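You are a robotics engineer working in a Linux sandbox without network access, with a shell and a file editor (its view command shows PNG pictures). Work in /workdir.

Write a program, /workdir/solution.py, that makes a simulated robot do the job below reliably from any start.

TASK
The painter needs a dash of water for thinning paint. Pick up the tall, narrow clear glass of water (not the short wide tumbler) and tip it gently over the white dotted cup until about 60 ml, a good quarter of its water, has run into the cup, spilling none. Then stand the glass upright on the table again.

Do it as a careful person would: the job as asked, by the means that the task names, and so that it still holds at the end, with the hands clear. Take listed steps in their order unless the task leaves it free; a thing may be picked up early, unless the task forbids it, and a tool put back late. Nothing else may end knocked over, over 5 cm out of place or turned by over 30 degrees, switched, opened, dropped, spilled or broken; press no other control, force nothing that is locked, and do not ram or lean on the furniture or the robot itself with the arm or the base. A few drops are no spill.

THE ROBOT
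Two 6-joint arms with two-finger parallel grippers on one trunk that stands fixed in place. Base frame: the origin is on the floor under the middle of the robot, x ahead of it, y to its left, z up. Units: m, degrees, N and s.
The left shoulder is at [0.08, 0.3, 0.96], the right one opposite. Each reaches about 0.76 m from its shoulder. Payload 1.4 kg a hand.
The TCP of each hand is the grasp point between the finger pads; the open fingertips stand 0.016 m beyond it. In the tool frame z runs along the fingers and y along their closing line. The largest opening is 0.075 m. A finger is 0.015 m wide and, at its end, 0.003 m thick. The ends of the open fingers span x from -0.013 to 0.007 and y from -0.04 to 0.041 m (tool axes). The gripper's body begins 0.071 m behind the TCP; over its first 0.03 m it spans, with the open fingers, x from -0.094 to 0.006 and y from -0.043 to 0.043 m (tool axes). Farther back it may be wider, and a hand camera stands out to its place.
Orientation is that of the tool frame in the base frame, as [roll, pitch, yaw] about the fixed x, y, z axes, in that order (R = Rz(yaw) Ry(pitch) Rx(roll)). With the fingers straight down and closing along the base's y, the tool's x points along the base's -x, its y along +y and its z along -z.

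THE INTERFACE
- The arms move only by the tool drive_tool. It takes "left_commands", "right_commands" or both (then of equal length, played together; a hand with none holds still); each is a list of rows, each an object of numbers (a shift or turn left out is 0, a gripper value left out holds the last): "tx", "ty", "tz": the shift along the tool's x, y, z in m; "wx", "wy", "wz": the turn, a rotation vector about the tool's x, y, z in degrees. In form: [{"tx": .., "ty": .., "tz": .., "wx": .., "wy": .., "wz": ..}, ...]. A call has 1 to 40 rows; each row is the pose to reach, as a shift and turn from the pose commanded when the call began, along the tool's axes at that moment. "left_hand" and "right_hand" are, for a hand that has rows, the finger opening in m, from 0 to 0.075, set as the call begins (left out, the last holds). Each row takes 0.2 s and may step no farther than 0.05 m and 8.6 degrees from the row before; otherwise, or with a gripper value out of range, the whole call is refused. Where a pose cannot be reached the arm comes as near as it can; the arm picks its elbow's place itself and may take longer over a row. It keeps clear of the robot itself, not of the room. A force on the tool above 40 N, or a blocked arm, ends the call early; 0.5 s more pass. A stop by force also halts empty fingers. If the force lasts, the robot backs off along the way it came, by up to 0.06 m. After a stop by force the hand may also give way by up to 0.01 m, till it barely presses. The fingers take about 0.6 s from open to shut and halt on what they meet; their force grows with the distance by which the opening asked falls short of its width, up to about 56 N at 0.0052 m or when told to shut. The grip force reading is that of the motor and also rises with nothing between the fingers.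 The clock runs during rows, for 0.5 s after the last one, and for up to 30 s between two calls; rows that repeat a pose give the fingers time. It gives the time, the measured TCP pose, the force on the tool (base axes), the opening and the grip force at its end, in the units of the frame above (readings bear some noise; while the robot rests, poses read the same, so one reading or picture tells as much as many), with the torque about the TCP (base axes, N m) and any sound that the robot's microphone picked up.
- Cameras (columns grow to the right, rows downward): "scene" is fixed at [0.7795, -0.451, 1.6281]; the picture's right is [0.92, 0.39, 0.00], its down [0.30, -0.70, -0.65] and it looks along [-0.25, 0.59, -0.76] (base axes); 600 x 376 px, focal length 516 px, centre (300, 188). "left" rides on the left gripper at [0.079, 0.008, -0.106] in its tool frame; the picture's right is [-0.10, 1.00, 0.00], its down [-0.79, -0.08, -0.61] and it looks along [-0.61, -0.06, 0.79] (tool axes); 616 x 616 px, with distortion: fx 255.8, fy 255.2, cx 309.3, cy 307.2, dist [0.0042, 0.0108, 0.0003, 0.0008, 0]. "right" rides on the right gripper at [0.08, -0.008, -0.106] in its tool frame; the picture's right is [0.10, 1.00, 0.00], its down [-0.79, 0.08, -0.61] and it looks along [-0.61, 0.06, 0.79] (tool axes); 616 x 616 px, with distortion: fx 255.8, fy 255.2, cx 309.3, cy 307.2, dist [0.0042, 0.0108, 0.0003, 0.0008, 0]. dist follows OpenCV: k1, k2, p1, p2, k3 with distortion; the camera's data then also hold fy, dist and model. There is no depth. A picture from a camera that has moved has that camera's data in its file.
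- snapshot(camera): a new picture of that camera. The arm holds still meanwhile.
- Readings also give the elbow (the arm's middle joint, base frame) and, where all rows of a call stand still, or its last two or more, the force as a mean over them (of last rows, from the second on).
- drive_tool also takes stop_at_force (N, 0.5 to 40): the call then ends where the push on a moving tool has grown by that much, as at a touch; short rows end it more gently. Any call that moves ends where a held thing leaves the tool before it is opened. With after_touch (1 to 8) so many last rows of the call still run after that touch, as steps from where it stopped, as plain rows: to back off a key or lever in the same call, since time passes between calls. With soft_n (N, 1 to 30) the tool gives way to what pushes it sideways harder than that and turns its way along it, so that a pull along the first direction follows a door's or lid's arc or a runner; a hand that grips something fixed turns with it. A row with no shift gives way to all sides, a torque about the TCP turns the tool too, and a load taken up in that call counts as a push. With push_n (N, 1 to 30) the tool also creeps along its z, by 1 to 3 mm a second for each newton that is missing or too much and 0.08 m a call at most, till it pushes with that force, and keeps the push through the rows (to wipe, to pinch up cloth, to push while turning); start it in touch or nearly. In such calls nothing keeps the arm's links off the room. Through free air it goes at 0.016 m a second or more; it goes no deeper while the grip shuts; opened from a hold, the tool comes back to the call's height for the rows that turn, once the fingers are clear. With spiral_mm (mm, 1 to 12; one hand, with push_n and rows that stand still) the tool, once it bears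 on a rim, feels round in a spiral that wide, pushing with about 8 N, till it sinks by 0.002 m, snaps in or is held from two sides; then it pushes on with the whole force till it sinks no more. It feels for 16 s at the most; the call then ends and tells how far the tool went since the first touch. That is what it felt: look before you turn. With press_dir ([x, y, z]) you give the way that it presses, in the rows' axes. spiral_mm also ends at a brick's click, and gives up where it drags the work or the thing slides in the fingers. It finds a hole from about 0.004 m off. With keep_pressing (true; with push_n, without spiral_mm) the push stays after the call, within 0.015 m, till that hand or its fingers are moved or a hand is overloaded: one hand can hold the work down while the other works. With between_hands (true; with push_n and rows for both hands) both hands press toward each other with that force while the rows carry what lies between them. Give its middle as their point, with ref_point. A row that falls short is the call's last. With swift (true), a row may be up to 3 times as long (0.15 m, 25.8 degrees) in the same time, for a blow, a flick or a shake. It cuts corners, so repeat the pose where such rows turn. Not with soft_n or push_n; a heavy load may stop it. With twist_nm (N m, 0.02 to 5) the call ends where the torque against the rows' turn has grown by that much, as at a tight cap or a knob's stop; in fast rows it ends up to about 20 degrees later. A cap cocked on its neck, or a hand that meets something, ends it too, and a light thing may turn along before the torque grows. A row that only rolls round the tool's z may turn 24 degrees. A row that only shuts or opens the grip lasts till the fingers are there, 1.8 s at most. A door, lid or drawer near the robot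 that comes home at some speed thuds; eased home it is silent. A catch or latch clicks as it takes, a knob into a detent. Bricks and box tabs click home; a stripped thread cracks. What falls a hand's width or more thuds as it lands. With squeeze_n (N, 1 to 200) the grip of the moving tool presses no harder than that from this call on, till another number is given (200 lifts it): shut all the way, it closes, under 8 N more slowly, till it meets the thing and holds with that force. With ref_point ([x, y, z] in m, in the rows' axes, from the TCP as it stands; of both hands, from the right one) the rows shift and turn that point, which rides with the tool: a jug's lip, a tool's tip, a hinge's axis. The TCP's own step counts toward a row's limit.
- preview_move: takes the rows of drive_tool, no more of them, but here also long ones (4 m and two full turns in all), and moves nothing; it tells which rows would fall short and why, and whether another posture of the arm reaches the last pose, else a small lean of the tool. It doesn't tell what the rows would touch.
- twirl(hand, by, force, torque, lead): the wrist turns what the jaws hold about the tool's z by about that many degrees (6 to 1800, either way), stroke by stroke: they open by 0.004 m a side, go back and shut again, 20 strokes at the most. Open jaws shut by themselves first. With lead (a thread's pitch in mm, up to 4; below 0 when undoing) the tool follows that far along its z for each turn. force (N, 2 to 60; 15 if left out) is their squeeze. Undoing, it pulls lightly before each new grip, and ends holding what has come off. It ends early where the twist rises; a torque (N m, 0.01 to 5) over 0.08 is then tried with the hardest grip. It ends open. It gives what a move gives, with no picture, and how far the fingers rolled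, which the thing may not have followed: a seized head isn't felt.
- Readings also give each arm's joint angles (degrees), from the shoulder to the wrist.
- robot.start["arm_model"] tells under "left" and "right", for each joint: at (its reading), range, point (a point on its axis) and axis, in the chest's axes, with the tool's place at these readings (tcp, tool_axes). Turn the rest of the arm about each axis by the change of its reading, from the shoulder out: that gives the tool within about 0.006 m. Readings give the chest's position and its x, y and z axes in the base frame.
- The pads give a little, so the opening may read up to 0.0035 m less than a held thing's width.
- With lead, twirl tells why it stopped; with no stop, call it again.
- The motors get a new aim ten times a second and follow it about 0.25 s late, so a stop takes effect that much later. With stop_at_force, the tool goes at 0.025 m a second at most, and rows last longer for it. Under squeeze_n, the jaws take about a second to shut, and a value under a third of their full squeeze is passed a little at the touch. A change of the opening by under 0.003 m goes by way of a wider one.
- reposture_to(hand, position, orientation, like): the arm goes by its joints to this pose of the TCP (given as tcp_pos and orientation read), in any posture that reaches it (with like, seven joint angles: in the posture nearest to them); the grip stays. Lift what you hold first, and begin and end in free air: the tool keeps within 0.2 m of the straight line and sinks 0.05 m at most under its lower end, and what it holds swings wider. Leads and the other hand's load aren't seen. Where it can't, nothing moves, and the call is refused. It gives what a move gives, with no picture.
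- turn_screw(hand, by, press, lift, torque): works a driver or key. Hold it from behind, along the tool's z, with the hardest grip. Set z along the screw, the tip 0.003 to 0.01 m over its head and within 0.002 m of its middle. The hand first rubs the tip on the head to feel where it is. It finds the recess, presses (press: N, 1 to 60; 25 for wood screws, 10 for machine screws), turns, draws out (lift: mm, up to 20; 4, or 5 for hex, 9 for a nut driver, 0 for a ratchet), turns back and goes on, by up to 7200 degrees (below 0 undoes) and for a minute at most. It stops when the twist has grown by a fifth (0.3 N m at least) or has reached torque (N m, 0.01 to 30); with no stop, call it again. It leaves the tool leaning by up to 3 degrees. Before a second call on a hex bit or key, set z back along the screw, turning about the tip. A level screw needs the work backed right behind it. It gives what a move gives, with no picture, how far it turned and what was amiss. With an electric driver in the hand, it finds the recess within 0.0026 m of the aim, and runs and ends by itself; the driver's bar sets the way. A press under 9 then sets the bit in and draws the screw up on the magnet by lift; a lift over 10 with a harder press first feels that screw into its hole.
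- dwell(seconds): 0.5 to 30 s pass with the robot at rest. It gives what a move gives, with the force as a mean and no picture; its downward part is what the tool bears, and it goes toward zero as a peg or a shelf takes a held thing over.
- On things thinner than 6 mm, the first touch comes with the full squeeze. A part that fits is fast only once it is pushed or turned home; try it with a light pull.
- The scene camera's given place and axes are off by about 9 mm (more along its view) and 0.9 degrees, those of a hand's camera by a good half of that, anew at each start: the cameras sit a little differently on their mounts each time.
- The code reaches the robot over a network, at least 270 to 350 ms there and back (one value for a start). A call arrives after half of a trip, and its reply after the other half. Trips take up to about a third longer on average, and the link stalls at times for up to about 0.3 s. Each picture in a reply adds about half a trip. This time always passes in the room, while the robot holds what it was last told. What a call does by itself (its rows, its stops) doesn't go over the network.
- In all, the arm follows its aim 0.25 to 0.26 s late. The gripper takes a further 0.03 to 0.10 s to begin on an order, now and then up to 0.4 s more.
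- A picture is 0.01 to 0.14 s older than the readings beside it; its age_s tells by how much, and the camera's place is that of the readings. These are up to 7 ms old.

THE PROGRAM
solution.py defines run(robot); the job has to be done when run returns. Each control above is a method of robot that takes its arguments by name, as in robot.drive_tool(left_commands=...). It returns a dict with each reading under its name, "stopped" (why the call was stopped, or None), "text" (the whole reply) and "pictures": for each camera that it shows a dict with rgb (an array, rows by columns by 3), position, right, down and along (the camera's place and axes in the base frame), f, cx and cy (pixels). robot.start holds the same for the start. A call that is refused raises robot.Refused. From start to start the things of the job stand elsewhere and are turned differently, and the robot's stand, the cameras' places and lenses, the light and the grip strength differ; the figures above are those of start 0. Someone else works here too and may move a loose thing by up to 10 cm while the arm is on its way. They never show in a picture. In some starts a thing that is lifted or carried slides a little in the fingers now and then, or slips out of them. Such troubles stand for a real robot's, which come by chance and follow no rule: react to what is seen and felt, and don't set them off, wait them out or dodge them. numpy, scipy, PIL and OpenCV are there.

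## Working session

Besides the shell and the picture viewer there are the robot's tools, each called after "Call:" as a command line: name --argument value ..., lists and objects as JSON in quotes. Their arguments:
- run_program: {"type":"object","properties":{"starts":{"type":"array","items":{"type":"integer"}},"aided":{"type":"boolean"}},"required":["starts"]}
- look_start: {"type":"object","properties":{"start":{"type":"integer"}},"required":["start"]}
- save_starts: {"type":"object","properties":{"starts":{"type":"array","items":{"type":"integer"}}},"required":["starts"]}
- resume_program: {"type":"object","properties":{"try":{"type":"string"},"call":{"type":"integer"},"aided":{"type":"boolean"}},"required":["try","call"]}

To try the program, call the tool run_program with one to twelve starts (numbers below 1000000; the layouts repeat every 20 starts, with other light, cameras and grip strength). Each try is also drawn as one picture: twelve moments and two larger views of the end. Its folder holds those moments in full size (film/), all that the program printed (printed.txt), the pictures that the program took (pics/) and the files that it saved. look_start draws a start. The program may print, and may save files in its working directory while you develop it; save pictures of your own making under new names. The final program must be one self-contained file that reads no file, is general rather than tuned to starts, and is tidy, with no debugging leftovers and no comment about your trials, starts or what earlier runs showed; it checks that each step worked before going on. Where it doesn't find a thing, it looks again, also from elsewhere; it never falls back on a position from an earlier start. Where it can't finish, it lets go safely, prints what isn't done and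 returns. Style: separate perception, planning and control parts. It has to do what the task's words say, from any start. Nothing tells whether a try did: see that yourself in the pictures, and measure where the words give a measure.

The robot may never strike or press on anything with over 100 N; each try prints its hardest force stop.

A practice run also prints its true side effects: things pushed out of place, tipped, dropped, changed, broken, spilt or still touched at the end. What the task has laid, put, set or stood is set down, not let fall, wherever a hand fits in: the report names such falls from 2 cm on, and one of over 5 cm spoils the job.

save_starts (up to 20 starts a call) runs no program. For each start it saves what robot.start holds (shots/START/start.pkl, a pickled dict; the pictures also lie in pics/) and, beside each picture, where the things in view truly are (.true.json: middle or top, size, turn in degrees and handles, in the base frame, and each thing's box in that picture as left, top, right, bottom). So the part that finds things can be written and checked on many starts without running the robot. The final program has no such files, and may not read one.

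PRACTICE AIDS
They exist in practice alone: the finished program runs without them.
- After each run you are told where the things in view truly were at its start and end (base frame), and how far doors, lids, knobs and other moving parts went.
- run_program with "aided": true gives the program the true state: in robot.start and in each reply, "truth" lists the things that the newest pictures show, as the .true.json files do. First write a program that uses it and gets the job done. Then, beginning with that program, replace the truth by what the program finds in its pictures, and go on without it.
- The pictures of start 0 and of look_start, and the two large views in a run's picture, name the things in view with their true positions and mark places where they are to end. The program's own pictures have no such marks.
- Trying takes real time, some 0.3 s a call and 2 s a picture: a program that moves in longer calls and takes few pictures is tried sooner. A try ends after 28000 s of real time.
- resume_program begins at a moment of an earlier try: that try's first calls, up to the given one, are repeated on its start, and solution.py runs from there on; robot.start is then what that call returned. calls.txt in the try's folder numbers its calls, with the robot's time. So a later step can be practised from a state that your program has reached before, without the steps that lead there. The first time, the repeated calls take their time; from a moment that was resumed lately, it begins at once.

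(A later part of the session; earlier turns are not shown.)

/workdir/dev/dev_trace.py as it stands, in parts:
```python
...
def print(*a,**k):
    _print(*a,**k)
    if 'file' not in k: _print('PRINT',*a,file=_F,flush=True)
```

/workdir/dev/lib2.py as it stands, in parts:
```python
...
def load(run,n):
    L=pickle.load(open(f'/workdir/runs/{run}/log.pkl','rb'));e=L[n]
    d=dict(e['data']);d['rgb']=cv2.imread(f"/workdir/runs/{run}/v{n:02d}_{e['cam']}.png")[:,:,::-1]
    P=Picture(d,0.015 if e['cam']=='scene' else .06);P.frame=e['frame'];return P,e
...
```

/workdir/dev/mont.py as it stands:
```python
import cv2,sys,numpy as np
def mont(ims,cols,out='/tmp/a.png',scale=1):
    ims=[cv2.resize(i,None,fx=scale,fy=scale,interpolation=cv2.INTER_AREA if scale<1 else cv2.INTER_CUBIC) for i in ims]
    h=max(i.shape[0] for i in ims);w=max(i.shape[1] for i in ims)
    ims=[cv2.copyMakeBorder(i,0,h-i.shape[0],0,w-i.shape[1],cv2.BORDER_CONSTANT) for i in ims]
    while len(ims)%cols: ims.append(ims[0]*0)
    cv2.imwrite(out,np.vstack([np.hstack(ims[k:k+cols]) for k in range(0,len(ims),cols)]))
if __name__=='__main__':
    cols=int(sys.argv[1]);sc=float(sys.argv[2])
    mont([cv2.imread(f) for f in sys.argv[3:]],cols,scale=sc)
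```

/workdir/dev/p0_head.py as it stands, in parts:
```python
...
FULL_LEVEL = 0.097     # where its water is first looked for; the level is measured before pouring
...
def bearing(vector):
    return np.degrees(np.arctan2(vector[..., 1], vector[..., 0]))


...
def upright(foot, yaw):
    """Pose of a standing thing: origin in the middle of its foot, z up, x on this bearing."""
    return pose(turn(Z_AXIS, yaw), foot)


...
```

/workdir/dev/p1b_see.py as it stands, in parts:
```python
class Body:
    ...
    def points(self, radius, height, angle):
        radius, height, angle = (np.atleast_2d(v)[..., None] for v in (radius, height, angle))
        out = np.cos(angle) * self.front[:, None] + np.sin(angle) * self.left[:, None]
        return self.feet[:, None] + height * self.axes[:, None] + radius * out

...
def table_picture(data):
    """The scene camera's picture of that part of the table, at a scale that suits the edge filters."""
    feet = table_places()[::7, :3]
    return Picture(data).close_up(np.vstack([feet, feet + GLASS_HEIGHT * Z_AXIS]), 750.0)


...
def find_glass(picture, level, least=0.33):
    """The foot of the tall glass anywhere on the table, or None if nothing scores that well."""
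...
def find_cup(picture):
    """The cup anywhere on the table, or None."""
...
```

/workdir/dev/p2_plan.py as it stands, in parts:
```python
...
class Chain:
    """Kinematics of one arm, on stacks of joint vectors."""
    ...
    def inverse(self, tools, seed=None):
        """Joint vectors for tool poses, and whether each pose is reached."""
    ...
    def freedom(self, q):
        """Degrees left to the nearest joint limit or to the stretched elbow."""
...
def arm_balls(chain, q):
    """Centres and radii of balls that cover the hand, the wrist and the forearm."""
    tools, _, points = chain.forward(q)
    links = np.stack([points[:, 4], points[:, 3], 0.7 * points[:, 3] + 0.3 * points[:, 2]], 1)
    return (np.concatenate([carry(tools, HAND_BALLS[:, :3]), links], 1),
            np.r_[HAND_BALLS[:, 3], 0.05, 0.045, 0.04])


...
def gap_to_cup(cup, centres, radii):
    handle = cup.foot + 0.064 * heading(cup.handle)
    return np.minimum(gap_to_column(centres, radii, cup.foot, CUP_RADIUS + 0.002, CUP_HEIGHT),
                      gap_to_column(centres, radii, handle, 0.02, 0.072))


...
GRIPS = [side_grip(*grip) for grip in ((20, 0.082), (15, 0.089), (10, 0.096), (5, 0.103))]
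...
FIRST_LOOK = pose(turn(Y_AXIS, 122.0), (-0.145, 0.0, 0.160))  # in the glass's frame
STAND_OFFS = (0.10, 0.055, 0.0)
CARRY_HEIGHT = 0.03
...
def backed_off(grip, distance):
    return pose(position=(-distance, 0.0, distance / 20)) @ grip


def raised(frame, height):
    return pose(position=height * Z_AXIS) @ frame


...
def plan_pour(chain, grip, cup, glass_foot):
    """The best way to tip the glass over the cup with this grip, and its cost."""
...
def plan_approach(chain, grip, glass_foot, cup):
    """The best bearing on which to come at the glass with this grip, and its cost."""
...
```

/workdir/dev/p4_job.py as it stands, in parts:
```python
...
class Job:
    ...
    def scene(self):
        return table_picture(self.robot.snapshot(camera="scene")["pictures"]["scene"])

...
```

Call:
run_program --starts '[2000,2001,2002,2003,2004,2005,2006,2007,2008,2009]'

```text
start 2000: the program ran to its end; ended at 560 s after 212 calls; force stops 0; side effects: cup was pushed out of place; picture: runs/038_start2000/film.png
truly, at the start (base frame, m): tall glass middle [0.728, -0.018, 0.835], turned -131.0 degrees; dotted coffee cup middle [0.614, 0.138, 0.798], turned -88.0 degrees; painting table top [0.87, 0.2, 0.76], turned -90.0 degrees; title card middle [0.725, -0.375, 0.762], its own corners [[0.685, -0.313, 0.76], [0.689, -0.44, 0.76], [0.765, -0.437, 0.76], [0.761, -0.31, 0.76]], 100% lying open; eraser middle [0.75, -0.27, 0.766], turned -164.0 degrees; daisy sketch card middle [0.74, -0.185, 0.762], its own corners [[0.691, -0.144, 0.76], [0.684, -0.217, 0.76], [0.789, -0.226, 0.76], [0.795, -0.153, 0.76]], 100% lying open; plum paint marker middle [0.794, 0.263, 0.767], turned -125.0 degrees; ink pad middle [0.76, -0.525, 0.768],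 turned -90.0 degrees; white paint marker middle [0.808, 0.249, 0.768], turned -155.0 degrees; plum marker cap middle [0.813, 0.307, 0.769], turned -126.0 degrees; blank watercolour card middle [0.75, 0.535, 0.761], its own corners [[0.695, 0.568, 0.76], [0.7, 0.495, 0.76], [0.805, 0.502, 0.76], [0.8, 0.576, 0.76]], 100% lying open
truly, at the end (base frame, m): tall glass middle [0.564, 0.014, 0.835], turned -106.0 degrees; dotted coffee cup middle [0.607, 0.143, 0.798], turned -122.0 degrees; daisy sketch card middle [0.74, -0.185, 0.762], its own corners [[0.691, -0.144, 0.76], [0.684, -0.217, 0.76], [0.789, -0.226, 0.76], [0.795, -0.153, 0.76]], 100% lying open; paper test strip middle [0.812, 0.019, 0.761], its own corners [[0.799, 0.098, 0.76], [0.804, -0.06, 0.76], [0.826, -0.059, 0.76], [0.82, 0.098, 0.76]], 100% lying open
Trouble: the left arm cannot reach where it has to go.
Trouble: the left arm cannot reach where it has to go.
Trouble: the left arm cannot reach where it has to go.
Trouble: the left arm cannot reach where it has to go.
Trouble: the left arm cannot reach where it has to go.
Trouble: the glass does not stand where it was expected.
Trouble: the glass does not stand where it was expected.
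Trouble: the glass does not stand where it was expected.
Trouble: the glass does not stand where it was expected.
Trouble: the glass does not stand where it was expected.
Trouble: the fingers did not come round the glass.
About 60 ml have left the glass.

start 2001: the program ran to its end; ended at 113 s after 35 calls; force stops 0; side effects: none; picture: runs/038_start2001/film.png
truly, at the start (base frame, m): tall glass middle [0.594, 0.041, 0.835], turned -87.0 degrees; dotted coffee cup middle [0.602, 0.161, 0.798], turned 79.0 degrees; painting table top [0.82, 0.25, 0.76], turned -90.0 degrees; title card middle [0.675, -0.325, 0.762], its own corners [[0.635, -0.263, 0.76], [0.639, -0.39, 0.76], [0.715, -0.387, 0.76], [0.711, -0.26, 0.76]], 100% lying open; eraser middle [0.7, -0.22, 0.766], turned -164.0 degrees; daisy sketch card middle [0.69, -0.135, 0.762], its own corners [[0.641, -0.094, 0.76], [0.634, -0.167, 0.76], [0.739, -0.176, 0.76], [0.745, -0.103, 0.76]], 100% lying open; plum paint marker middle [0.744, 0.313, 0.767], turned -125.0 degrees; ink pad middle [0.71, -0.475, 0.768], turned -90.0 degrees; white paint marker middle [0.758, 0.299, 0.768], turned -155.0 degrees; stained backing sheet middle [0.776, 0.28, 0.76], its own corners [[0.666, 0.385, 0.76], [0.644, 0.205, 0.761], [0.887, 0.175, 0.761], [0.909, 0.356, 0.76]], 100% lying open; pink marker cap middle [0.778, 0.211, 0.768], turned 147.0 degrees; drawing pencil middle [0.79, -0.28, 0.764], turned -78.0 degrees; blank watercolour card middle [0.7, 0.585, 0.761], its own corners [[0.645, 0.618, 0.76], [0.65, 0.545, 0.76], [0.755, 0.552, 0.76], [0.75, 0.626, 0.76]], 100% lying open; flower painting middle [0.818, 0.284, 0.762], its own corners [[0.739, 0.342, 0.761], [0.739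, 0.226, 0.761], [0.898, 0.226, 0.763], [0.897, 0.342, 0.766]], 100% lying open; pink paint marker middle [0.806, 0.161, 0.766], turned -110.0 degrees; paper test strip middle [0.762, 0.069, 0.761], its own corners [[0.749, 0.148, 0.76], [0.754, -0.01, 0.76], [0.776, -0.009, 0.76], [0.77, 0.148, 0.76]], 100% lying open
truly, at the end (base frame, m): tall glass middle [0.593, 0.041, 0.835], turned -86.0 degrees; dotted coffee cup middle [0.602, 0.161, 0.798], turned 79.0 degrees; painting table top [0.82, 0.25, 0.76], turned -90.0 degrees; daisy sketch card middle [0.69, -0.135, 0.762], its own corners [[0.641, -0.094, 0.76], [0.634, -0.167, 0.76], [0.739, -0.176, 0.76], [0.745, -0.103, 0.76]], 100% lying open; eraser middle [0.7, -0.22, 0.766], turned -164.0 degrees; paper test strip middle [0.762, 0.069, 0.761], its own corners [[0.749, 0.148, 0.76], [0.754, -0.01, 0.76], [0.776, -0.009, 0.76], [0.77, 0.148, 0.76]], 100% lying open; title card middle [0.675, -0.325, 0.762], its own corners [[0.635, -0.263, 0.76], [0.639, -0.39, 0.76], [0.715, -0.387, 0.76], [0.711, -0.26, 0.76]], 100% lying open; gold marker cap middle [0.852, -0.046, 0.768], turned -124.0 degrees; pink paint marker middle [0.806, 0.161, 0.766], turned -110.0 degrees; orange paint marker middle [0.848, 0.056, 0.767], turned -123.0 degrees; pink marker cap middle [0.778, 0.211, 0.768], turned 147.0 degrees; yellow paint marker middle [0.843, 0.106, 0.767], turned -123.0 degrees; drawing pencil middle [0.79, -0.28, 0.764], turned -78.0 degrees; gold metallic marker middle [0.878, -0.006, 0.767], turned -124.0 degrees
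About 57 ml have left the glass.

start 2002: the program ran to its end; ended at 154 s after 46 calls; force stops 0; side effects: spilled 3 ml, and the words allow no drop; picture: runs/038_start2002/film.png
truly, at the start (base frame, m): tall glass middle [0.518, -0.053, 0.835], turned 69.0 degrees; dotted coffee cup middle [0.543, 0.248, 0.798], turned -85.0 degrees; painting table top [0.82, 0.25, 0.76], turned -90.0 degrees; title card middle [0.675, -0.325, 0.762], its own corners [[0.635, -0.263, 0.76], [0.639, -0.39, 0.76], [0.715, -0.387, 0.76], [0.711, -0.26, 0.76]], 100% lying open; eraser middle [0.7, -0.22, 0.766], turned -164.0 degrees; daisy sketch card middle [0.69, -0.135, 0.762], its own corners [[0.641, -0.094, 0.76], [0.634, -0.167, 0.76], [0.739, -0.176, 0.76], [0.745, -0.103, 0.76]], 100% lying open; ink pad middle [0.71, -0.475, 0.768], turned -90.0 degrees; plum paint marker middle [0.744, 0.313, 0.767], turned -125.0 degrees; white paint marker middle [0.758, 0.299, 0.768], turned -155.0 degrees; plum marker cap middle [0.763, 0.357, 0.769], turned -126.0 degrees; white marker cap middle [0.775, 0.344, 0.769], turned -155.0 degrees; stained backing sheet middle [0.776, 0.28, 0.76], its own corners [[0.666, 0.385, 0.76], [0.644, 0.205, 0.761], [0.887, 0.175, 0.761], [0.909, 0.356, 0.76]], 100% lying open; drawing pencil middle [0.79, -0.28, 0.764], turned -78.0 degrees; pink marker cap middle [0.778, 0.211, 0.768], turned 147.0 degrees; dark blue marker cap middle [0.792, 0.428, 0.767], turned -37.0 degrees; blank watercolour card middle [0.7, 0.585, 0.761], its own corners [[0.645, 0.618, 0.76], [0.65, 0.545, 0.76], [0.755, 0.552, 0.76], [0.75, 0.626, 0.76]], 100% lying open
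truly, at the end (base frame, m): tall glass middle [0.52, -0.054, 0.835], turned 63.0 degrees; dotted coffee cup middle [0.543, 0.248, 0.798], turned -85.0 degrees; painting table top [0.82, 0.25, 0.76], turned -90.0 degrees; daisy sketch card middle [0.69, -0.135, 0.762], its own corners [[0.641, -0.094, 0.76], [0.634, -0.167, 0.76], [0.739, -0.176, 0.76], [0.745, -0.103, 0.76]], 100% lying open; paper test strip middle [0.762, 0.069, 0.761], its own corners [[0.749, 0.148, 0.76], [0.754, -0.01, 0.76], [0.776, -0.009, 0.76], [0.77, 0.148, 0.76]], 100% lying open; eraser middle [0.7, -0.22, 0.766], turned -164.0 degrees; pink marker cap middle [0.778, 0.211, 0.768], turned 147.0 degrees; pink paint marker middle [0.806, 0.161, 0.766], turned -110.0 degrees; title card middle [0.675, -0.325, 0.762], its own corners [[0.635, -0.263, 0.76], [0.639, -0.39, 0.76], [0.715, -0.387, 0.76], [0.711, -0.26, 0.76]], 100% lying open
About 69 ml have left the glass.

start 2003: the program ran to its end; ended at 152 s after 46 calls; force stops 0; side effects: none; picture: runs/038_start2003/film.png
truly, at the start (base frame, m): tall glass middle [0.526, -0.151, 0.835], turned -123.0 degrees; dotted coffee cup middle [0.543, 0.15, 0.798], turned -105.0 degrees; painting table top [0.82, 0.2, 0.76], turned -90.0 degrees; title card middle [0.675, -0.375, 0.762], its own corners [[0.635, -0.313, 0.76], [0.639, -0.44, 0.76], [0.715, -0.437, 0.76], [0.711, -0.31, 0.76]], 100% lying open; eraser middle [0.7, -0.27, 0.766], turned -164.0 degrees; daisy sketch card middle [0.69, -0.185, 0.762], its own corners [[0.641, -0.144, 0.76], [0.634, -0.217, 0.76], [0.739, -0.226, 0.76], [0.745, -0.153, 0.76]], 100% lying open; plum paint marker middle [0.744, 0.263, 0.767], turned -125.0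 degrees; white paint marker middle [0.758, 0.249, 0.768], turned -155.0 degrees; plum marker cap middle [0.763, 0.307, 0.769], turned -126.0 degrees; ink pad middle [0.71, -0.525, 0.768], turned -90.0 degrees; white marker cap middle [0.775, 0.294, 0.769], turned -155.0 degrees; blank watercolour card middle [0.7, 0.535, 0.761], its own corners [[0.645, 0.568, 0.76], [0.65, 0.495, 0.76], [0.755, 0.502, 0.76], [0.75, 0.576, 0.76]], 100% lying open; stained backing sheet middle [0.776, 0.23, 0.76], its own corners [[0.666, 0.335, 0.76], [0.644, 0.155, 0.761], [0.887, 0.125, 0.761], [0.909, 0.306, 0.76]], 100% lying open; drawing pencil middle [0.79, -0.33, 0.764], turned -78.0 degrees; dark blue marker cap middle [0.792, 0.378, 0.767], turned -37.0 degrees; pink marker cap middle [0.778, 0.161, 0.768], turned 147.0 degrees
truly, at the end (base frame, m): tall glass middle [0.525, -0.154, 0.835], turned -122.0 degrees; dotted coffee cup middle [0.543, 0.15, 0.798], turned -105.0 degrees; painting table top [0.82, 0.2, 0.76], turned -90.0 degrees; daisy sketch card middle [0.69, -0.185, 0.762], its own corners [[0.641, -0.144, 0.76], [0.634, -0.217, 0.76], [0.739, -0.226, 0.76], [0.745, -0.153, 0.76]], 100% lying open; paper test strip middle [0.762, 0.019, 0.761], its own corners [[0.749, 0.098, 0.76], [0.754, -0.06, 0.76], [0.776, -0.059, 0.76], [0.77, 0.098, 0.76]], 100% lying open; eraser middle [0.7, -0.27, 0.766], turned -164.0 degrees; title card middle [0.675, -0.375, 0.762], its own corners [[0.635, -0.313, 0.76], [0.639, -0.44, 0.76], [0.715, -0.437, 0.76], [0.711, -0.31, 0.76]], 100% lying open; pink marker cap middle [0.778, 0.161, 0.768], turned 147.0 degrees; pink paint marker middle [0.806, 0.111, 0.766], turned -110.0 degrees
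About 70 ml have left the glass.

start 2004: the program ran to its end; ended at 116 s after 35 calls; force stops 0; side effects: none; picture: runs/038_start2004/film.png
truly, at the start (base frame, m): tall glass middle [0.551, -0.029, 0.835], turned -97.0 degrees; dotted coffee cup middle [0.609, 0.207, 0.798], turned 19.0 degrees; painting table top [0.82, 0.2, 0.76], turned -90.0 degrees; title card middle [0.675, -0.375, 0.762], its own corners [[0.635, -0.313, 0.76], [0.639, -0.44, 0.76], [0.715, -0.437, 0.76], [0.711, -0.31, 0.76]], 100% lying open; eraser middle [0.7, -0.27, 0.766], turned -164.0 degrees; daisy sketch card middle [0.69, -0.185, 0.762], its own corners [[0.641, -0.144, 0.76], [0.634, -0.217, 0.76], [0.739, -0.226, 0.76], [0.745, -0.153, 0.76]], 100% lying open; plum paint marker middle [0.744, 0.263, 0.767], turned -125.0 degrees; white paint marker middle [0.758, 0.249, 0.768], turned -155.0 degrees; plum marker cap middle [0.763, 0.307, 0.769], turned -126.0 degrees; white marker cap middle [0.775, 0.294, 0.769], turned -155.0 degrees; blank watercolour card middle [0.7, 0.535, 0.761], its own corners [[0.645, 0.568, 0.76], [0.65, 0.495, 0.76], [0.755, 0.502, 0.76], [0.75, 0.576, 0.76]], 100% lying open; stained backing sheet middle [0.776, 0.23, 0.76], its own corners [[0.666, 0.335, 0.76], [0.644, 0.155, 0.761], [0.887, 0.125, 0.761], [0.909, 0.306, 0.76]], 100% lying open; drawing pencil middle [0.79, -0.33, 0.764], turned -78.0 degrees; dark blue marker cap middle [0.792, 0.378, 0.767], turned -37.0 degrees; pink marker cap middle [0.778, 0.161, 0.768], turned 147.0 degrees; flower painting middle [0.818, 0.234, 0.762], its own corners [[0.739, 0.292, 0.761], [0.739, 0.176, 0.761], [0.898, 0.176, 0.763], [0.897, 0.292, 0.766]], 100%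 lying open
truly, at the end (base frame, m): tall glass middle [0.551, -0.029, 0.835], turned -98.0 degrees; dotted coffee cup middle [0.609, 0.207, 0.798], turned 19.0 degrees; painting table top [0.82, 0.2, 0.76], turned -90.0 degrees; paper test strip middle [0.762, 0.019, 0.761], its own corners [[0.749, 0.098, 0.76], [0.754, -0.06, 0.76], [0.776, -0.059, 0.76], [0.77, 0.098, 0.76]], 100% lying open; daisy sketch card middle [0.69, -0.185, 0.762], its own corners [[0.641, -0.144, 0.76], [0.634, -0.217, 0.76], [0.739, -0.226, 0.76], [0.745, -0.153, 0.76]], 100% lying open; pink marker cap middle [0.778, 0.161, 0.768], turned 147.0 degrees; plum paint marker middle [0.744, 0.263, 0.767], turned -125.0 degrees; white paint marker middle [0.758, 0.249, 0.768], turned -155.0 degrees; pink paint marker middle [0.806, 0.111, 0.766], turned -110.0 degrees; stained backing sheet middle [0.776, 0.23, 0.76], its own corners [[0.666, 0.335, 0.76], [0.644, 0.155, 0.761], [0.887, 0.125, 0.761], [0.909, 0.306, 0.76]], 100% lying open; title card middle [0.675, -0.375, 0.762], its own corners [[0.635, -0.313, 0.76], [0.639, -0.44, 0.76], [0.715, -0.437, 0.76], [0.711, -0.31, 0.76]], 100% lying open; yellow paint marker middle [0.843, 0.056, 0.767], turned -123.0 degrees; orange paint marker middle [0.848, 0.006, 0.767], turned -123.0 degrees; plum marker cap middle [0.763, 0.307, 0.769], turned -126.0 degrees; eraser middle [0.7, -0.27, 0.766], turned -164.0 degrees
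About 62 ml have left the glass.

start 2005: the program ran to its end; ended at 117 s after 35 calls; force stops 0; side effects: none; picture: runs/038_start2005/film.png
truly, at the start (base frame, m): tall glass middle [0.539, 0.023, 0.835], turned 81.0 degrees; dotted coffee cup middle [0.593, 0.153, 0.798], turned -126.0 degrees; painting table top [0.82, 0.25, 0.76], turned -90.0 degrees; title card middle [0.675, -0.325, 0.762], its own corners [[0.635, -0.263, 0.76], [0.639, -0.39, 0.76], [0.715, -0.387, 0.76], [0.711, -0.26, 0.76]], 100% lying open; eraser middle [0.7, -0.22, 0.766], turned -164.0 degrees; daisy sketch card middle [0.69, -0.135, 0.762], its own corners [[0.641, -0.094, 0.76], [0.634, -0.167, 0.76], [0.739, -0.176, 0.76], [0.745, -0.103, 0.76]], 100% lying open; ink pad middle [0.71, -0.475, 0.768], turned -90.0 degrees; plum paint marker middle [0.744, 0.313, 0.767], turned -125.0 degrees; white paint marker middle [0.758, 0.299, 0.768], turned -155.0 degrees; plum marker cap middle [0.763, 0.357, 0.769], turned -126.0 degrees; white marker cap middle [0.775, 0.344, 0.769], turned -155.0 degrees; stained backing sheet middle [0.776, 0.28, 0.76], its own corners [[0.666, 0.385, 0.76], [0.644, 0.205, 0.761], [0.887, 0.175, 0.761], [0.909, 0.356, 0.76]], 100% lying open; pink marker cap middle [0.778, 0.211, 0.768], turned 147.0 degrees; dark blue marker cap middle [0.792, 0.428, 0.767], turned -37.0 degrees; blank watercolour card middle [0.7, 0.585, 0.761], its own corners [[0.645, 0.618, 0.76], [0.65, 0.545, 0.76], [0.755, 0.552, 0.76], [0.75, 0.626, 0.76]], 100% lying open; flower painting middle [0.818, 0.284, 0.762], its own corners [[0.739, 0.342, 0.761], [0.739, 0.226, 0.761], [0.898, 0.226, 0.763], [0.897, 0.342, 0.766]], 100% lying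 open
truly, at the end (base frame, m): tall glass middle [0.539, 0.024, 0.835], turned 79.0 degrees; dotted coffee cup middle [0.593, 0.153, 0.798], turned -126.0 degrees; painting table top [0.82, 0.25, 0.76], turned -90.0 degrees; paper test strip middle [0.762, 0.069, 0.761], its own corners [[0.749, 0.148, 0.76], [0.754, -0.01, 0.76], [0.776, -0.009, 0.76], [0.77, 0.148, 0.76]], 100% lying open; daisy sketch card middle [0.69, -0.135, 0.762], its own corners [[0.641, -0.094, 0.76], [0.634, -0.167, 0.76], [0.739, -0.176, 0.76], [0.745, -0.103, 0.76]], 100% lying open; pink marker cap middle [0.778, 0.211, 0.768], turned 147.0 degrees; plum paint marker middle [0.744, 0.313, 0.767], turned -125.0 degrees; white paint marker middle [0.758, 0.299, 0.768], turned -155.0 degrees; pink paint marker middle [0.806, 0.161, 0.766], turned -110.0 degrees; stained backing sheet middle [0.776, 0.28, 0.76], its own corners [[0.666, 0.385, 0.76], [0.644, 0.205, 0.761], [0.887, 0.175, 0.761], [0.909, 0.356, 0.76]], 100% lying open; title card middle [0.675, -0.325, 0.762], its own corners [[0.635, -0.263, 0.76], [0.639, -0.39, 0.76], [0.715, -0.387, 0.76], [0.711, -0.26, 0.76]], 100% lying open
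About 60 ml have left the glass.

start 2006: the program ran to its end; ended at 104 s after 35 calls; force stops 0; side effects: none; picture: runs/038_start2006/film.png
truly, at the start (base frame, m): tall glass middle [0.649, 0.079, 0.835], turned -121.0 degrees; dotted coffee cup middle [0.629, 0.2, 0.798], turned 86.0 degrees; painting table top [0.87, 0.25, 0.76], turned -90.0 degrees; title card middle [0.725, -0.325, 0.762], its own corners [[0.685, -0.263, 0.76], [0.689, -0.39, 0.76], [0.765, -0.387, 0.76], [0.761, -0.26, 0.76]], 100% lying open; eraser middle [0.75, -0.22, 0.766], turned -164.0 degrees; daisy sketch card middle [0.74, -0.135, 0.762], its own corners [[0.691, -0.094, 0.76], [0.684, -0.167, 0.76], [0.789, -0.176, 0.76], [0.795, -0.103, 0.76]], 100% lying open; plum paint marker middle [0.794, 0.313, 0.767], turned -125.0 degrees; white paint marker middle [0.808, 0.299, 0.768], turned -155.0 degrees; plum marker cap middle [0.813, 0.357, 0.769], turned -126.0 degrees; white marker cap middle [0.825, 0.344, 0.769], turned -155.0 degrees; stained backing sheet middle [0.826, 0.28, 0.76], its own corners [[0.716, 0.385, 0.76], [0.694, 0.205, 0.761], [0.937, 0.175, 0.761], [0.959, 0.356, 0.76]], 100% lying open
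truly, at the end (base frame, m): tall glass middle [0.652, 0.079, 0.835], turned -119.0 degrees; dotted coffee cup middle [0.629, 0.2, 0.798], turned 86.0 degrees; painting table top [0.87, 0.25, 0.76], turned -90.0 degrees; daisy sketch card middle [0.74, -0.135, 0.762], its own corners [[0.691, -0.094, 0.76], [0.684, -0.167, 0.76], [0.789, -0.176, 0.76], [0.795, -0.103, 0.76]], 100% lying open; paper test strip middle [0.812, 0.069, 0.761], its own corners [[0.799, 0.148, 0.76], [0.804, -0.01, 0.76], [0.826, -0.009, 0.76], [0.82, 0.148, 0.76]], 100% lying open; eraser middle [0.75, -0.22, 0.766], turned -164.0 degrees; pink marker cap middle [0.828, 0.211, 0.768], turned 147.0 degrees; pink paint marker middle [0.856, 0.161, 0.766], turned -110.0 degrees; yellow paint marker middle [0.893, 0.106, 0.767], turned -123.0 degrees; orange paint marker middle [0.898, 0.056, 0.767], turned -123.0 degrees; plum paint marker middle [0.794, 0.313, 0.767], turned -125.0 degrees; white paint marker middle [0.808, 0.299, 0.768], turned -155.0 degrees; gold marker cap middle [0.902, -0.046, 0.768], turned -124.0 degrees; stained backing sheet middle [0.826, 0.28, 0.76], its own corners [[0.716, 0.385, 0.76], [0.694, 0.205, 0.761], [0.937, 0.175, 0.761], [0.959, 0.356, 0.76]], 100% lying open; red paint marker middle [0.925, 0.125, 0.767], turned -126.0 degrees; orange marker cap middle [0.924, 0.097, 0.767], turned -123.0 degrees
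About 52 ml have left the glass.

start 2007: the program ran to its end; ended at 113 s after 35 calls; force stops 0; side effects: none; picture: runs/038_start2007/film.png
truly, at the start (base frame, m): tall glass middle [0.564, -0.015, 0.835], turned 29.0 degrees; dotted coffee cup middle [0.588, 0.209, 0.798], turned 66.0 degrees; title card middle [0.725, -0.325, 0.762], its own corners [[0.685, -0.263, 0.76], [0.689, -0.39, 0.76], [0.765, -0.387, 0.76], [0.761, -0.26, 0.76]], 100% lying open; eraser middle [0.75, -0.22, 0.766], turned -164.0 degrees; daisy sketch card middle [0.74, -0.135, 0.762], its own corners [[0.691, -0.094, 0.76], [0.684, -0.167, 0.76], [0.789, -0.176, 0.76], [0.795, -0.103, 0.76]], 100% lying open; ink pad middle [0.76, -0.475, 0.768], turned -90.0 degrees; plum paint marker middle [0.794, 0.313, 0.767], turned -125.0 degrees; white paint marker middle [0.808, 0.299, 0.768], turned -155.0 degrees; stained backing sheet middle [0.826, 0.28, 0.76], its own corners [[0.716, 0.385, 0.76], [0.694, 0.205, 0.761], [0.937, 0.175, 0.761], [0.959, 0.356, 0.76]], 100% lying open
truly, at the end (base frame, m): tall glass middle [0.563, -0.016, 0.835], turned 28.0 degrees; dotted coffee cup middle [0.588, 0.209, 0.798], turned 66.0 degrees; daisy sketch card middle [0.74, -0.135, 0.762], its own corners [[0.691, -0.094, 0.76], [0.684, -0.167, 0.76], [0.789, -0.176, 0.76], [0.795, -0.103, 0.76]], 100% lying open; paper test strip middle [0.812, 0.069, 0.761], its own corners [[0.799, 0.148, 0.76], [0.804, -0.01, 0.76], [0.826, -0.009, 0.76], [0.82, 0.148, 0.76]], 100% lying open; eraser middle [0.75, -0.22, 0.766], turned -164.0 degrees
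About 61 ml have left the glass.

start 2008: the program ran to its end; ended at 239 s after 77 calls; force stops 0; side effects: none; picture: runs/038_start2008/film.png
truly, at the start (base frame, m): tall glass middle [0.708, 0.026, 0.835], turned 103.0 degrees; dotted coffee cup middle [0.58, 0.212, 0.798], turned -142.0 degrees; painting table top [0.82, 0.25, 0.76], turned -90.0 degrees; title card middle [0.675, -0.325, 0.762], its own corners [[0.635, -0.263, 0.76], [0.639, -0.39, 0.76], [0.715, -0.387, 0.76], [0.711, -0.26, 0.76]], 100% lying open; eraser middle [0.7, -0.22, 0.766], turned -164.0 degrees; daisy sketch card middle [0.69, -0.135, 0.762], its own corners [[0.641, -0.094, 0.76], [0.634, -0.167, 0.76], [0.739, -0.176, 0.76], [0.745, -0.103, 0.76]], 100% lying open; ink pad middle [0.71, -0.475, 0.768], turned -90.0 degrees; plum paint marker middle [0.744, 0.313, 0.767], turned -125.0 degrees; white paint marker middle [0.758, 0.299, 0.768], turned -155.0 degrees; stained backing sheet middle [0.776, 0.28, 0.76], its own corners [[0.666, 0.385, 0.76], [0.644, 0.205, 0.761], [0.887, 0.175, 0.761], [0.909, 0.356, 0.76]], 100% lying open; pink marker cap middle [0.778, 0.211, 0.768], turned 147.0 degrees; drawing pencil middle [0.79, -0.28, 0.764], turned -78.0 degrees; blank watercolour card middle [0.7, 0.585, 0.761], its own corners [[0.645, 0.618, 0.76], [0.65, 0.545, 0.76], [0.755, 0.552, 0.76], [0.75, 0.626, 0.76]], 100% lying open; flower painting middle [0.818, 0.284, 0.762], its own corners [[0.739, 0.342, 0.761], [0.739, 0.226, 0.761], [0.898, 0.226, 0.763], [0.897, 0.342, 0.766]], 100% lying open; pink paint marker middle [0.806, 0.161, 0.766], turned -110.0 degrees; paper test strip middle [0.762, 0.069, 0.761], its own corners [[0.749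, 0.148, 0.76], [0.754, -0.01, 0.76], [0.776, -0.009, 0.76], [0.77, 0.148, 0.76]], 100% lying open
truly, at the end (base frame, m): tall glass middle [0.684, 0.029, 0.835], turned 137.0 degrees; dotted coffee cup middle [0.58, 0.212, 0.798], turned -142.0 degrees; painting table top [0.82, 0.25, 0.76], turned -90.0 degrees; paper test strip middle [0.762, 0.069, 0.761], its own corners [[0.749, 0.148, 0.76], [0.754, -0.01, 0.76], [0.776, -0.009, 0.76], [0.77, 0.148, 0.76]], 100% lying open; daisy sketch card middle [0.69, -0.135, 0.762], its own corners [[0.641, -0.094, 0.76], [0.634, -0.167, 0.76], [0.739, -0.176, 0.76], [0.745, -0.103, 0.76]], 100% lying open; pink marker cap middle [0.778, 0.211, 0.768], turned 147.0 degrees; pink paint marker middle [0.806, 0.161, 0.766], turned -110.0 degrees; yellow paint marker middle [0.843, 0.106, 0.767], turned -123.0 degrees; orange paint marker middle [0.848, 0.056, 0.767], turned -123.0 degrees; white paint marker middle [0.758, 0.299, 0.768], turned -155.0 degrees; plum paint marker middle [0.744, 0.313, 0.767], turned -125.0 degrees; stained backing sheet middle [0.776, 0.28, 0.76], its own corners [[0.666, 0.385, 0.76], [0.644, 0.205, 0.761], [0.887, 0.175, 0.761], [0.909, 0.356, 0.76]], 100% lying open; eraser middle [0.7, -0.22, 0.766], turned -164.0 degrees; gold marker cap middle [0.852, -0.046, 0.768], turned -124.0 degrees; red paint marker middle [0.875, 0.125, 0.767], turned -126.0 degrees; orange marker cap middle [0.874, 0.097, 0.767], turned -123.0 degrees
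Trouble: the glass has slid in the fingers.
Trouble: the glass has slid in the fingers.
About 59 ml have left the glass.

start 2009: the program ran to its end; ended at 114 s after 35 calls; force stops 0; side effects: none; picture: runs/038_start2009/film.png
truly, at the start (base frame, m): tall glass middle [0.556, -0.084, 0.835], turned -104.0 degrees; dotted coffee cup middle [0.542, 0.162, 0.798], turned 162.0 degrees; painting table top [0.77, 0.2, 0.76], turned -90.0 degrees; title card middle [0.625, -0.375, 0.762], its own corners [[0.585, -0.313, 0.76], [0.589, -0.44, 0.76], [0.665, -0.437, 0.76], [0.661, -0.31, 0.76]], 100% lying open; eraser middle [0.65, -0.27, 0.766], turned -164.0 degrees; daisy sketch card middle [0.64, -0.185, 0.762], its own corners [[0.591, -0.144, 0.76], [0.584, -0.217, 0.76], [0.689, -0.226, 0.76], [0.695, -0.153, 0.76]], 100% lying open; plum paint marker middle [0.694, 0.263, 0.767], turned -125.0 degrees; white paint marker middle [0.708, 0.249, 0.768], turned -155.0 degrees; plum marker cap middle [0.713, 0.307, 0.769], turned -126.0 degrees; white marker cap middle [0.725, 0.294, 0.769], turned -155.0 degrees; ink pad middle [0.66, -0.525, 0.768], turned -90.0 degrees; stained backing sheet middle [0.726, 0.23, 0.76], its own corners [[0.616, 0.335, 0.76], [0.594, 0.155, 0.761], [0.837, 0.125, 0.761], [0.859, 0.306, 0.76]], 100% lying open; drawing pencil middle [0.74, -0.33, 0.764], turned -78.0 degrees; blank watercolour card middle [0.65, 0.535, 0.761], its own corners [[0.595, 0.568, 0.76], [0.6, 0.495, 0.76], [0.705, 0.502, 0.76], [0.7, 0.576, 0.76]], 100% lying open; dark blue marker cap middle [0.742, 0.378, 0.767], turned -37.0 degrees; pink marker cap middle [0.728, 0.161, 0.768], turned 147.0 degrees
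truly, at the end (base frame, m): tall glass middle [0.557, -0.084, 0.835], turned -104.0 degrees; dotted coffee cup middle [0.542, 0.162, 0.798], turned 162.0 degrees; painting table top [0.77, 0.2, 0.76], turned -90.0 degrees; paper test strip middle [0.712, 0.019, 0.761], its own corners [[0.699, 0.098, 0.76], [0.704, -0.06, 0.76], [0.726, -0.059, 0.76], [0.72, 0.098, 0.76]], 100% lying open; daisy sketch card middle [0.64, -0.185, 0.762], its own corners [[0.591, -0.144, 0.76], [0.584, -0.217, 0.76], [0.689, -0.226, 0.76], [0.695, -0.153, 0.76]], 100% lying open; pink marker cap middle [0.728, 0.161, 0.768], turned 147.0 degrees; pink paint marker middle [0.756, 0.111, 0.766], turned -110.0 degrees; eraser middle [0.65, -0.27, 0.766], turned -164.0 degrees; yellow paint marker middle [0.793, 0.056, 0.767], turned -123.0 degrees; plum paint marker middle [0.694, 0.263, 0.767], turned -125.0 degrees; orange paint marker middle [0.798, 0.006, 0.767], turned -123.0 degrees; white paint marker middle [0.708, 0.249, 0.768], turned -155.0 degrees; stained backing sheet middle [0.726, 0.23, 0.76], its own corners [[0.616, 0.335, 0.76], [0.594, 0.155, 0.761], [0.837, 0.125, 0.761], [0.859, 0.306, 0.76]], 100% lying open; title card middle [0.625, -0.375, 0.762], its own corners [[0.585, -0.313, 0.76], [0.589, -0.44, 0.76], [0.665, -0.437, 0.76], [0.661, -0.31, 0.76]], 100% lying open; gold marker cap middle [0.802, -0.096, 0.768], turned -124.0 degrees; red paint marker middle [0.825, 0.075, 0.767], turned -126.0 degrees
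About 53 ml have left the glass.
```

View /workdir/runs/038_start2000/film.png

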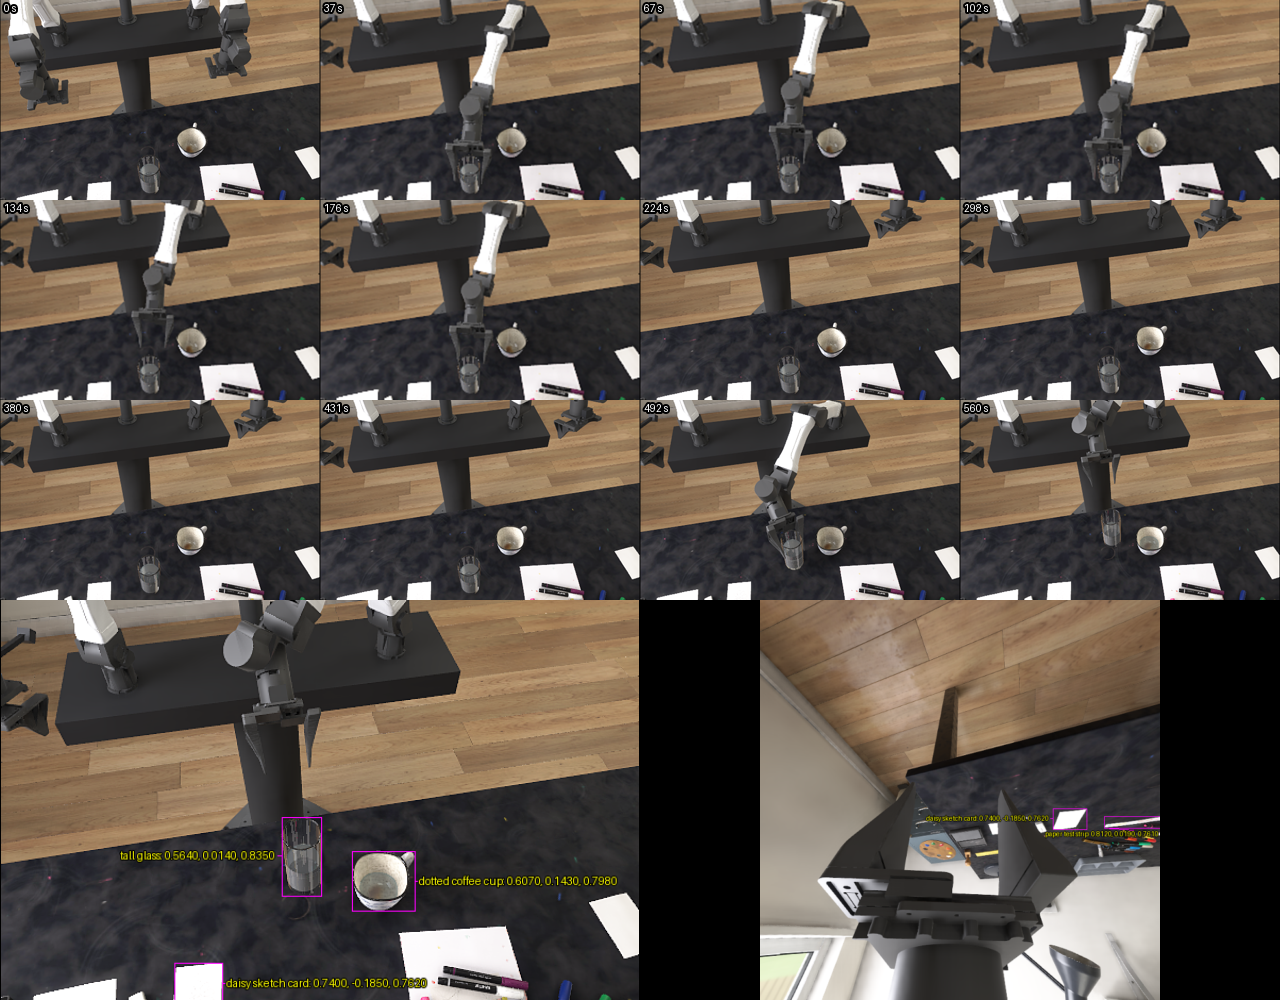

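```bash
cd /workdir/runs/038_start2000; cp /workdir/solution.py /workdir/dev/final_v2.py; ls; cut -c1-110 calls.txt | awk '{printf "%s | ", $0} NR%4==0 {print ""}' | head -60
```

```text
calls.txt
film
film.png
pics
printed.txt
solution.py
1 1.2 s reposture_to | 2 2.5 s reposture_to | 3 2.9 s snapshot | 4 12.6 s drive_tool | 
5 12.9 s snapshot | 6 17.6 s snapshot | 7 22.8 s drive_tool | 8 23.1 s snapshot | 
9 27.1 s drive_tool | 10 27.4 s snapshot | 11 31.6 s drive_tool | 12 31.9 s snapshot | 
13 37.1 s drive_tool | 14 40.0 s drive_tool | 15 42.0 s drive_tool | 16 43.7 s reposture_to | 
17 44.7 s reposture_to | 18 45.0 s snapshot | 19 53.5 s drive_tool | 20 53.8 s snapshot | 
21 58.9 s snapshot | 22 63.3 s drive_tool | 23 63.6 s snapshot | 24 67.1 s drive_tool | 
25 67.5 s snapshot | 26 71.0 s drive_tool | 27 72.6 s drive_tool | 28 74.7 s drive_tool | 
29 76.4 s reposture_to | 30 77.4 s reposture_to | 31 77.8 s snapshot | 32 85.7 s drive_tool | 
33 86.0 s snapshot | 34 89.9 s snapshot | 35 94.1 s drive_tool | 36 94.4 s snapshot | 
37 97.9 s drive_tool | 38 98.3 s snapshot | 39 101.8 s drive_tool | 40 102.1 s snapshot | 
41 106.3 s drive_tool | 42 106.6 s snapshot | 43 110.1 s drive_tool | 44 112.6 s drive_tool | 
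45 114.6 s drive_tool | 46 116.3 s reposture_to | 47 117.3 s reposture_to | 48 117.6 s snapshot | 
49 125.5 s drive_tool | 50 125.8 s snapshot | 51 129.5 s snapshot | 52 133.9 s drive_tool | 
53 134.2 s snapshot | 54 137.8 s drive_tool | 55 138.1 s snapshot | 56 141.9 s drive_tool | 
57 142.2 s snapshot | 58 147.6 s drive_tool | 59 150.4 s drive_tool | 60 152.2 s drive_tool | 
61 153.9 s reposture_to | 62 155.0 s reposture_to | 63 155.3 s snapshot | 64 163.8 s drive_tool | 
65 164.2 s snapshot | 66 168.1 s snapshot | 67 172.4 s drive_tool | 68 172.8 s snapshot | 
69 176.2 s drive_tool | 70 176.6 s snapshot | 71 179.9 s drive_tool | 72 181.6 s drive_tool | 
73 183.6 s drive_tool | 74 185.3 s reposture_to | 75 186.3 s reposture_to | 76 186.7 s snapshot | 
77 195.2 s drive_tool | 78 195.5 s snapshot | 79 199.4 s snapshot | 80 203.8 s drive_tool | 
81 204.1 s snapshot | 82 207.8 s drive_tool | 83 208.1 s snapshot | 84 211.9 s drive_tool | 
85 212.2 s snapshot | 86 217.0 s drive_tool | 87 219.4 s drive_tool | 88 221.5 s drive_tool | 
89 223.1 s reposture_to | 90 224.1 s reposture_to | 91 224.4 s snapshot | 92 232.2 s drive_tool | 
93 232.5 s snapshot | 94 236.1 s snapshot | 95 240.3 s drive_tool | 96 240.6 s snapshot | 
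97 244.2 s drive_tool | 98 244.5 s snapshot | 99 248.2 s drive_tool | 100 248.5 s snapshot | 
101 252.8 s drive_tool | 102 255.5 s drive_tool | 103 257.9 s drive_tool | 104 259.6 s reposture_to | 
105 260.6 s reposture_to | 106 260.9 s snapshot | 107 268.6 s drive_tool | 108 268.9 s snapshot | 
109 272.5 s snapshot | 110 276.6 s drive_tool | 111 277.0 s snapshot | 112 280.3 s drive_tool | 
113 280.8 s snapshot | 114 284.7 s drive_tool | 115 285.0 s snapshot | 116 289.4 s drive_tool | 
117 292.0 s drive_tool | 118 294.4 s drive_tool | 119 296.2 s reposture_to | 120 297.2 s reposture_to | 
121 297.5 s snapshot | 122 305.2 s drive_tool | 123 305.6 s snapshot | 124 309.2 s snapshot | 
125 313.5 s drive_tool | 126 313.8 s snapshot | 127 318.4 s drive_tool | 128 318.7 s snapshot | 
129 322.5 s drive_tool | 130 322.8 s snapshot | 131 327.4 s drive_tool | 132 330.1 s drive_tool | 
133 332.2 s drive_tool | 134 333.9 s reposture_to | 135 334.9 s reposture_to | 136 335.3 s snapshot | 
137 343.0 s drive_tool | 138 343.4 s snapshot | 139 347.1 s snapshot | 140 351.3 s drive_tool | 
141 351.6 s snapshot | 142 356.2 s drive_tool | 143 356.6 s snapshot | 144 360.3 s drive_tool | 
145 360.6 s snapshot | 146 364.5 s drive_tool | 147 364.9 s snapshot | 148 367.9 s drive_tool | 
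149 368.2 s snapshot | 150 372.7 s drive_tool | 151 375.3 s drive_tool | 152 377.4 s drive_tool | 
153 379.1 s reposture_to | 154 380.1 s reposture_to | 155 380.5 s snapshot | 156 388.6 s drive_tool | 
157 389.1 s snapshot | 158 392.7 s snapshot | 159 397.0 s drive_tool | 160 397.4 s snapshot | 
161 401.7 s drive_tool | 162 402.0 s snapshot | 163 405.9 s drive_tool | 164 406.2 s snapshot | 
165 410.3 s drive_tool | 166 410.6 s snapshot | 167 413.8 s drive_tool | 168 414.1 s snapshot | 
169 419.3 s drive_tool | 170 419.6 s snapshot | 171 423.5 s drive_tool | 172 426.1 s drive_tool | 
173 428.2 s drive_tool | 174 429.9 s reposture_to | 175 430.9 s reposture_to | 176 431.2 s snapshot | 
177 440.4 s drive_tool | 178 440.7 s snapshot | 179 446.0 s snapshot | 180 451.3 s drive_tool | 
181 451.6 s snapshot | 182 456.4 s drive_tool | 183 456.7 s snapshot | 184 461.1 s drive_tool | 
185 461.4 s snapshot | 186 467.0 s drive_tool | 187 467.3 s snapshot | 188 471.2 s drive_tool | 
189 471.5 s snapshot | 190 478.0 s drive_tool | 191 478.3 s snapshot | 192 487.2 s drive_tool | 
193 487.6 s snapshot | 194 491.6 s snapshot | 195 497.2 s drive_tool | 196 497.6 s snapshot | 
197 501.1 s snapshot | 198 508.6 s drive_tool | 199 508.9 s snapshot | 200 516.0 s drive_tool | 
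201 516.3 s snapshot | 202 527.3 s drive_tool | 203 532.2 s drive_tool | 204 532.5 s snapshot | 
205 538.0 s drive_tool | 206 538.4 s snapshot | 207 544.8 s drive_tool | 208 545.1 s snapshot | 
209 552.0 s drive_tool | 210 554.6 s drive_tool | 211 554.9 s snapshot | 212 560.1 s drive_tool | 
```

```bash
cd /workdir/dev; ls ../runs/038_start2000/pics | grep png | tr '\n' ' ' | cut -c1-900; cat lib2.py; cat > ad4.py <<'EOF'
exec(open('/workdir/dev/lib2.py').read())
import json
L=pickle.load(open('lay.pkl','rb'));s=L[0][0];chains={h:Chain(s,h) for h in('left','right')}
fs=[f for f in sorted(glob.glob('../runs/038_start2000/pics/*scene.png'))][1:2]
for f in fs:
    d=json.load(open(f[:-4]+'.json'));d['rgb']=cv2.imread(f)[:,:,::-1];P=table_picture(d)
    foot,cup=find_glass(P,FULL_LEVEL),find_cup(P);print(f,foot,cup)
    for hand,ch in chains.items():
        for rank,grip in enumerate(GRIPS):
            yaw,c=plan_approach(ch,grip,foot,cup);pour,c2=plan_pour(ch,grip,cup,foot)
            place=upright(foot,yaw);ways=np.array([FIRST_LOOK,raised(grip,CARRY_HEIGHT)]+[backed_off(grip,d) for d in STAND_OFFS])
            q,ok=ch.inverse(place@ways)
            print(hand,rank,f'yaw {yaw:.0f} ({yaw-bearing(foot-ch.points[0]):.0f}) appr {c:.2f} pour {c2:.2f} total {c+c2+.4*rank:.2f} free',ch.freedom(q).round(),'cupgap',(gap_to_cup(cup,*arm_balls(ch,q))*1e3).round(),pour)
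EOF
OMP_NUM_THREADS=1 python ad4.py
```

```text
000_left.png 000_right.png 000_scene.png 003_scene.png 006_scene.png 007_left.png 010_left.png 012_left.png 015_left.png 023_scene.png 026_scene.png 027_left.png 030_left.png 033_left.png 040_scene.png 043_scene.png 044_left.png 047_left.png 049_left.png 052_left.png 054_left.png 062_scene.png 065_scene.png 066_left.png 069_left.png 071_left.png 074_left.png 081_scene.png 084_scene.png 085_left.png 087_left.png 090_left.png 097_scene.png 099_scene.png 100_left.png 102_left.png 105_left.png 107_left.png 114_scene.png 116_scene.png 117_left.png 119_left.png 121_left.png 124_left.png 130_scene.png 132_scene.png 133_left.png 135_left.png 137_left.png 140_left.png 146_scene.png 148_scene.png 149_left.png 151_left.png 153_left.png 156_left.png 162_scene.png 164_scene.png 165_left.png 167_left.png 169_left.png 171_left.png 174_left.png 176_left.png 182_scene.png 184_scene.png 185_left.png 187_l
import os,sys,pickle,glob,cv2,numpy as np
src=''.join(open('/workdir/dev/'+f).read() for f in 'p0_head.py p1a_pic.py p1b_see.py p2_plan.py p3_arm.py p4_job.py'.split())
exec(compile(src,'parts','exec'),globals())
def load(run,n):
    L=pickle.load(open(f'/workdir/runs/{run}/log.pkl','rb'));e=L[n]
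    d=dict(e['data']);d['rgb']=cv2.imread(f"/workdir/runs/{run}/v{n:02d}_{e['cam']}.png")[:,:,::-1]
    P=Picture(d,0.015 if e['cam']=='scene' else .06);P.frame=e['frame'];return P,e
def logs(run): return pickle.load(open(f'/workdir/runs/{run}/log.pkl','rb'))
../runs/038_start2000/pics/003_scene.png [ 0.73801545 -0.00835321  0.76      ] Cup(foot=array([0.63900215, 0.14944645, 0.76      ]), handle=np.float64(154.86107378822473))
left 0 yaw -74 (-50) appr inf pour 2.94 total inf free [ 0.  3. -1. -4.  3.] cupgap [ 62. -32.  -6. -45. -54.] Pour(direction=np.float64(65.4362576408609), spin=-65, rise=0.056)
left 1 yaw -14 (10) appr 2.18 pour 2.95 total 5.53 free [64. 12. 52. 51. 13.] cupgap [83. 55. 33. 33. 55.] Pour(direction=np.float64(65.4362576408609), spin=-65, rise=0.056)
left 2 yaw -14 (10) appr 1.33 pour 3.47 total 5.61 free [64. 22. 43. 52. 22.] cupgap [83. 56. 35. 35. 56.] Pour(direction=np.float64(50.4362576408609), spin=-65, rise=0.056)
left 3 yaw -14 (10) appr 0.90 pour 4.50 total 6.60 free [64. 28. 35. 44. 27.] cupgap [83. 57. 37. 36. 57.] Pour(direction=np.float64(50.4362576408609), spin=-65, rise=0.045)
right 0 yaw 23 (0) appr 2.11 pour 5.54 total 7.65 free [69. 10. 57. 51. 12.] cupgap [146.  90.  98.  87.  76.] Pour(direction=np.float64(112.82153883425934), spin=-90, rise=0.056)
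right 1 yaw 23 (0) appr 1.03 pour 5.32 total 6.76 free [69. 23. 49. 56. 23.] cupgap [146.  91. 100.  88.  77.] Pour(direction=np.float64(112.82153883425934), spin=-75, rise=0.056)
right 2 yaw 23 (0) appr 0.44 pour 5.28 total 6.51 free [69. 30. 41. 49. 30.] cupgap [146.  93. 101.  90.  78.] Pour(direction=np.float64(97.82153883425934), spin=-90, rise=0.056)
right 3 yaw 23 (0) appr 0.21 pour 5.44 total 6.85 free [69. 35. 33. 41. 34.] cupgap [146.  94. 103.  92.  79.] Pour(direction=np.float64(97.82153883425934), spin=-90, rise=0.056)
```

```bash
cd /workdir/dev; python - <<'EOF'
import cv2,numpy as np
from mont import mont
r='../runs/038_start2000/pics/';ims=[]
for n in '007 010 012 015 102 105 107 119 121 124 137 140'.split():
    im=cv2.rotate(cv2.imread(r+n+'_left.png'),cv2.ROTATE_180)[100:616];im=np.uint8(255*(im/255.)**.75)
    im=cv2.resize(im,(360,302),interpolation=cv2.INTER_AREA).copy();cv2.putText(im,n,(3,14),0,.5,(0,255,255));ims.append(im)
mont(ims,4)
EOF
```

```text
(no output)
```

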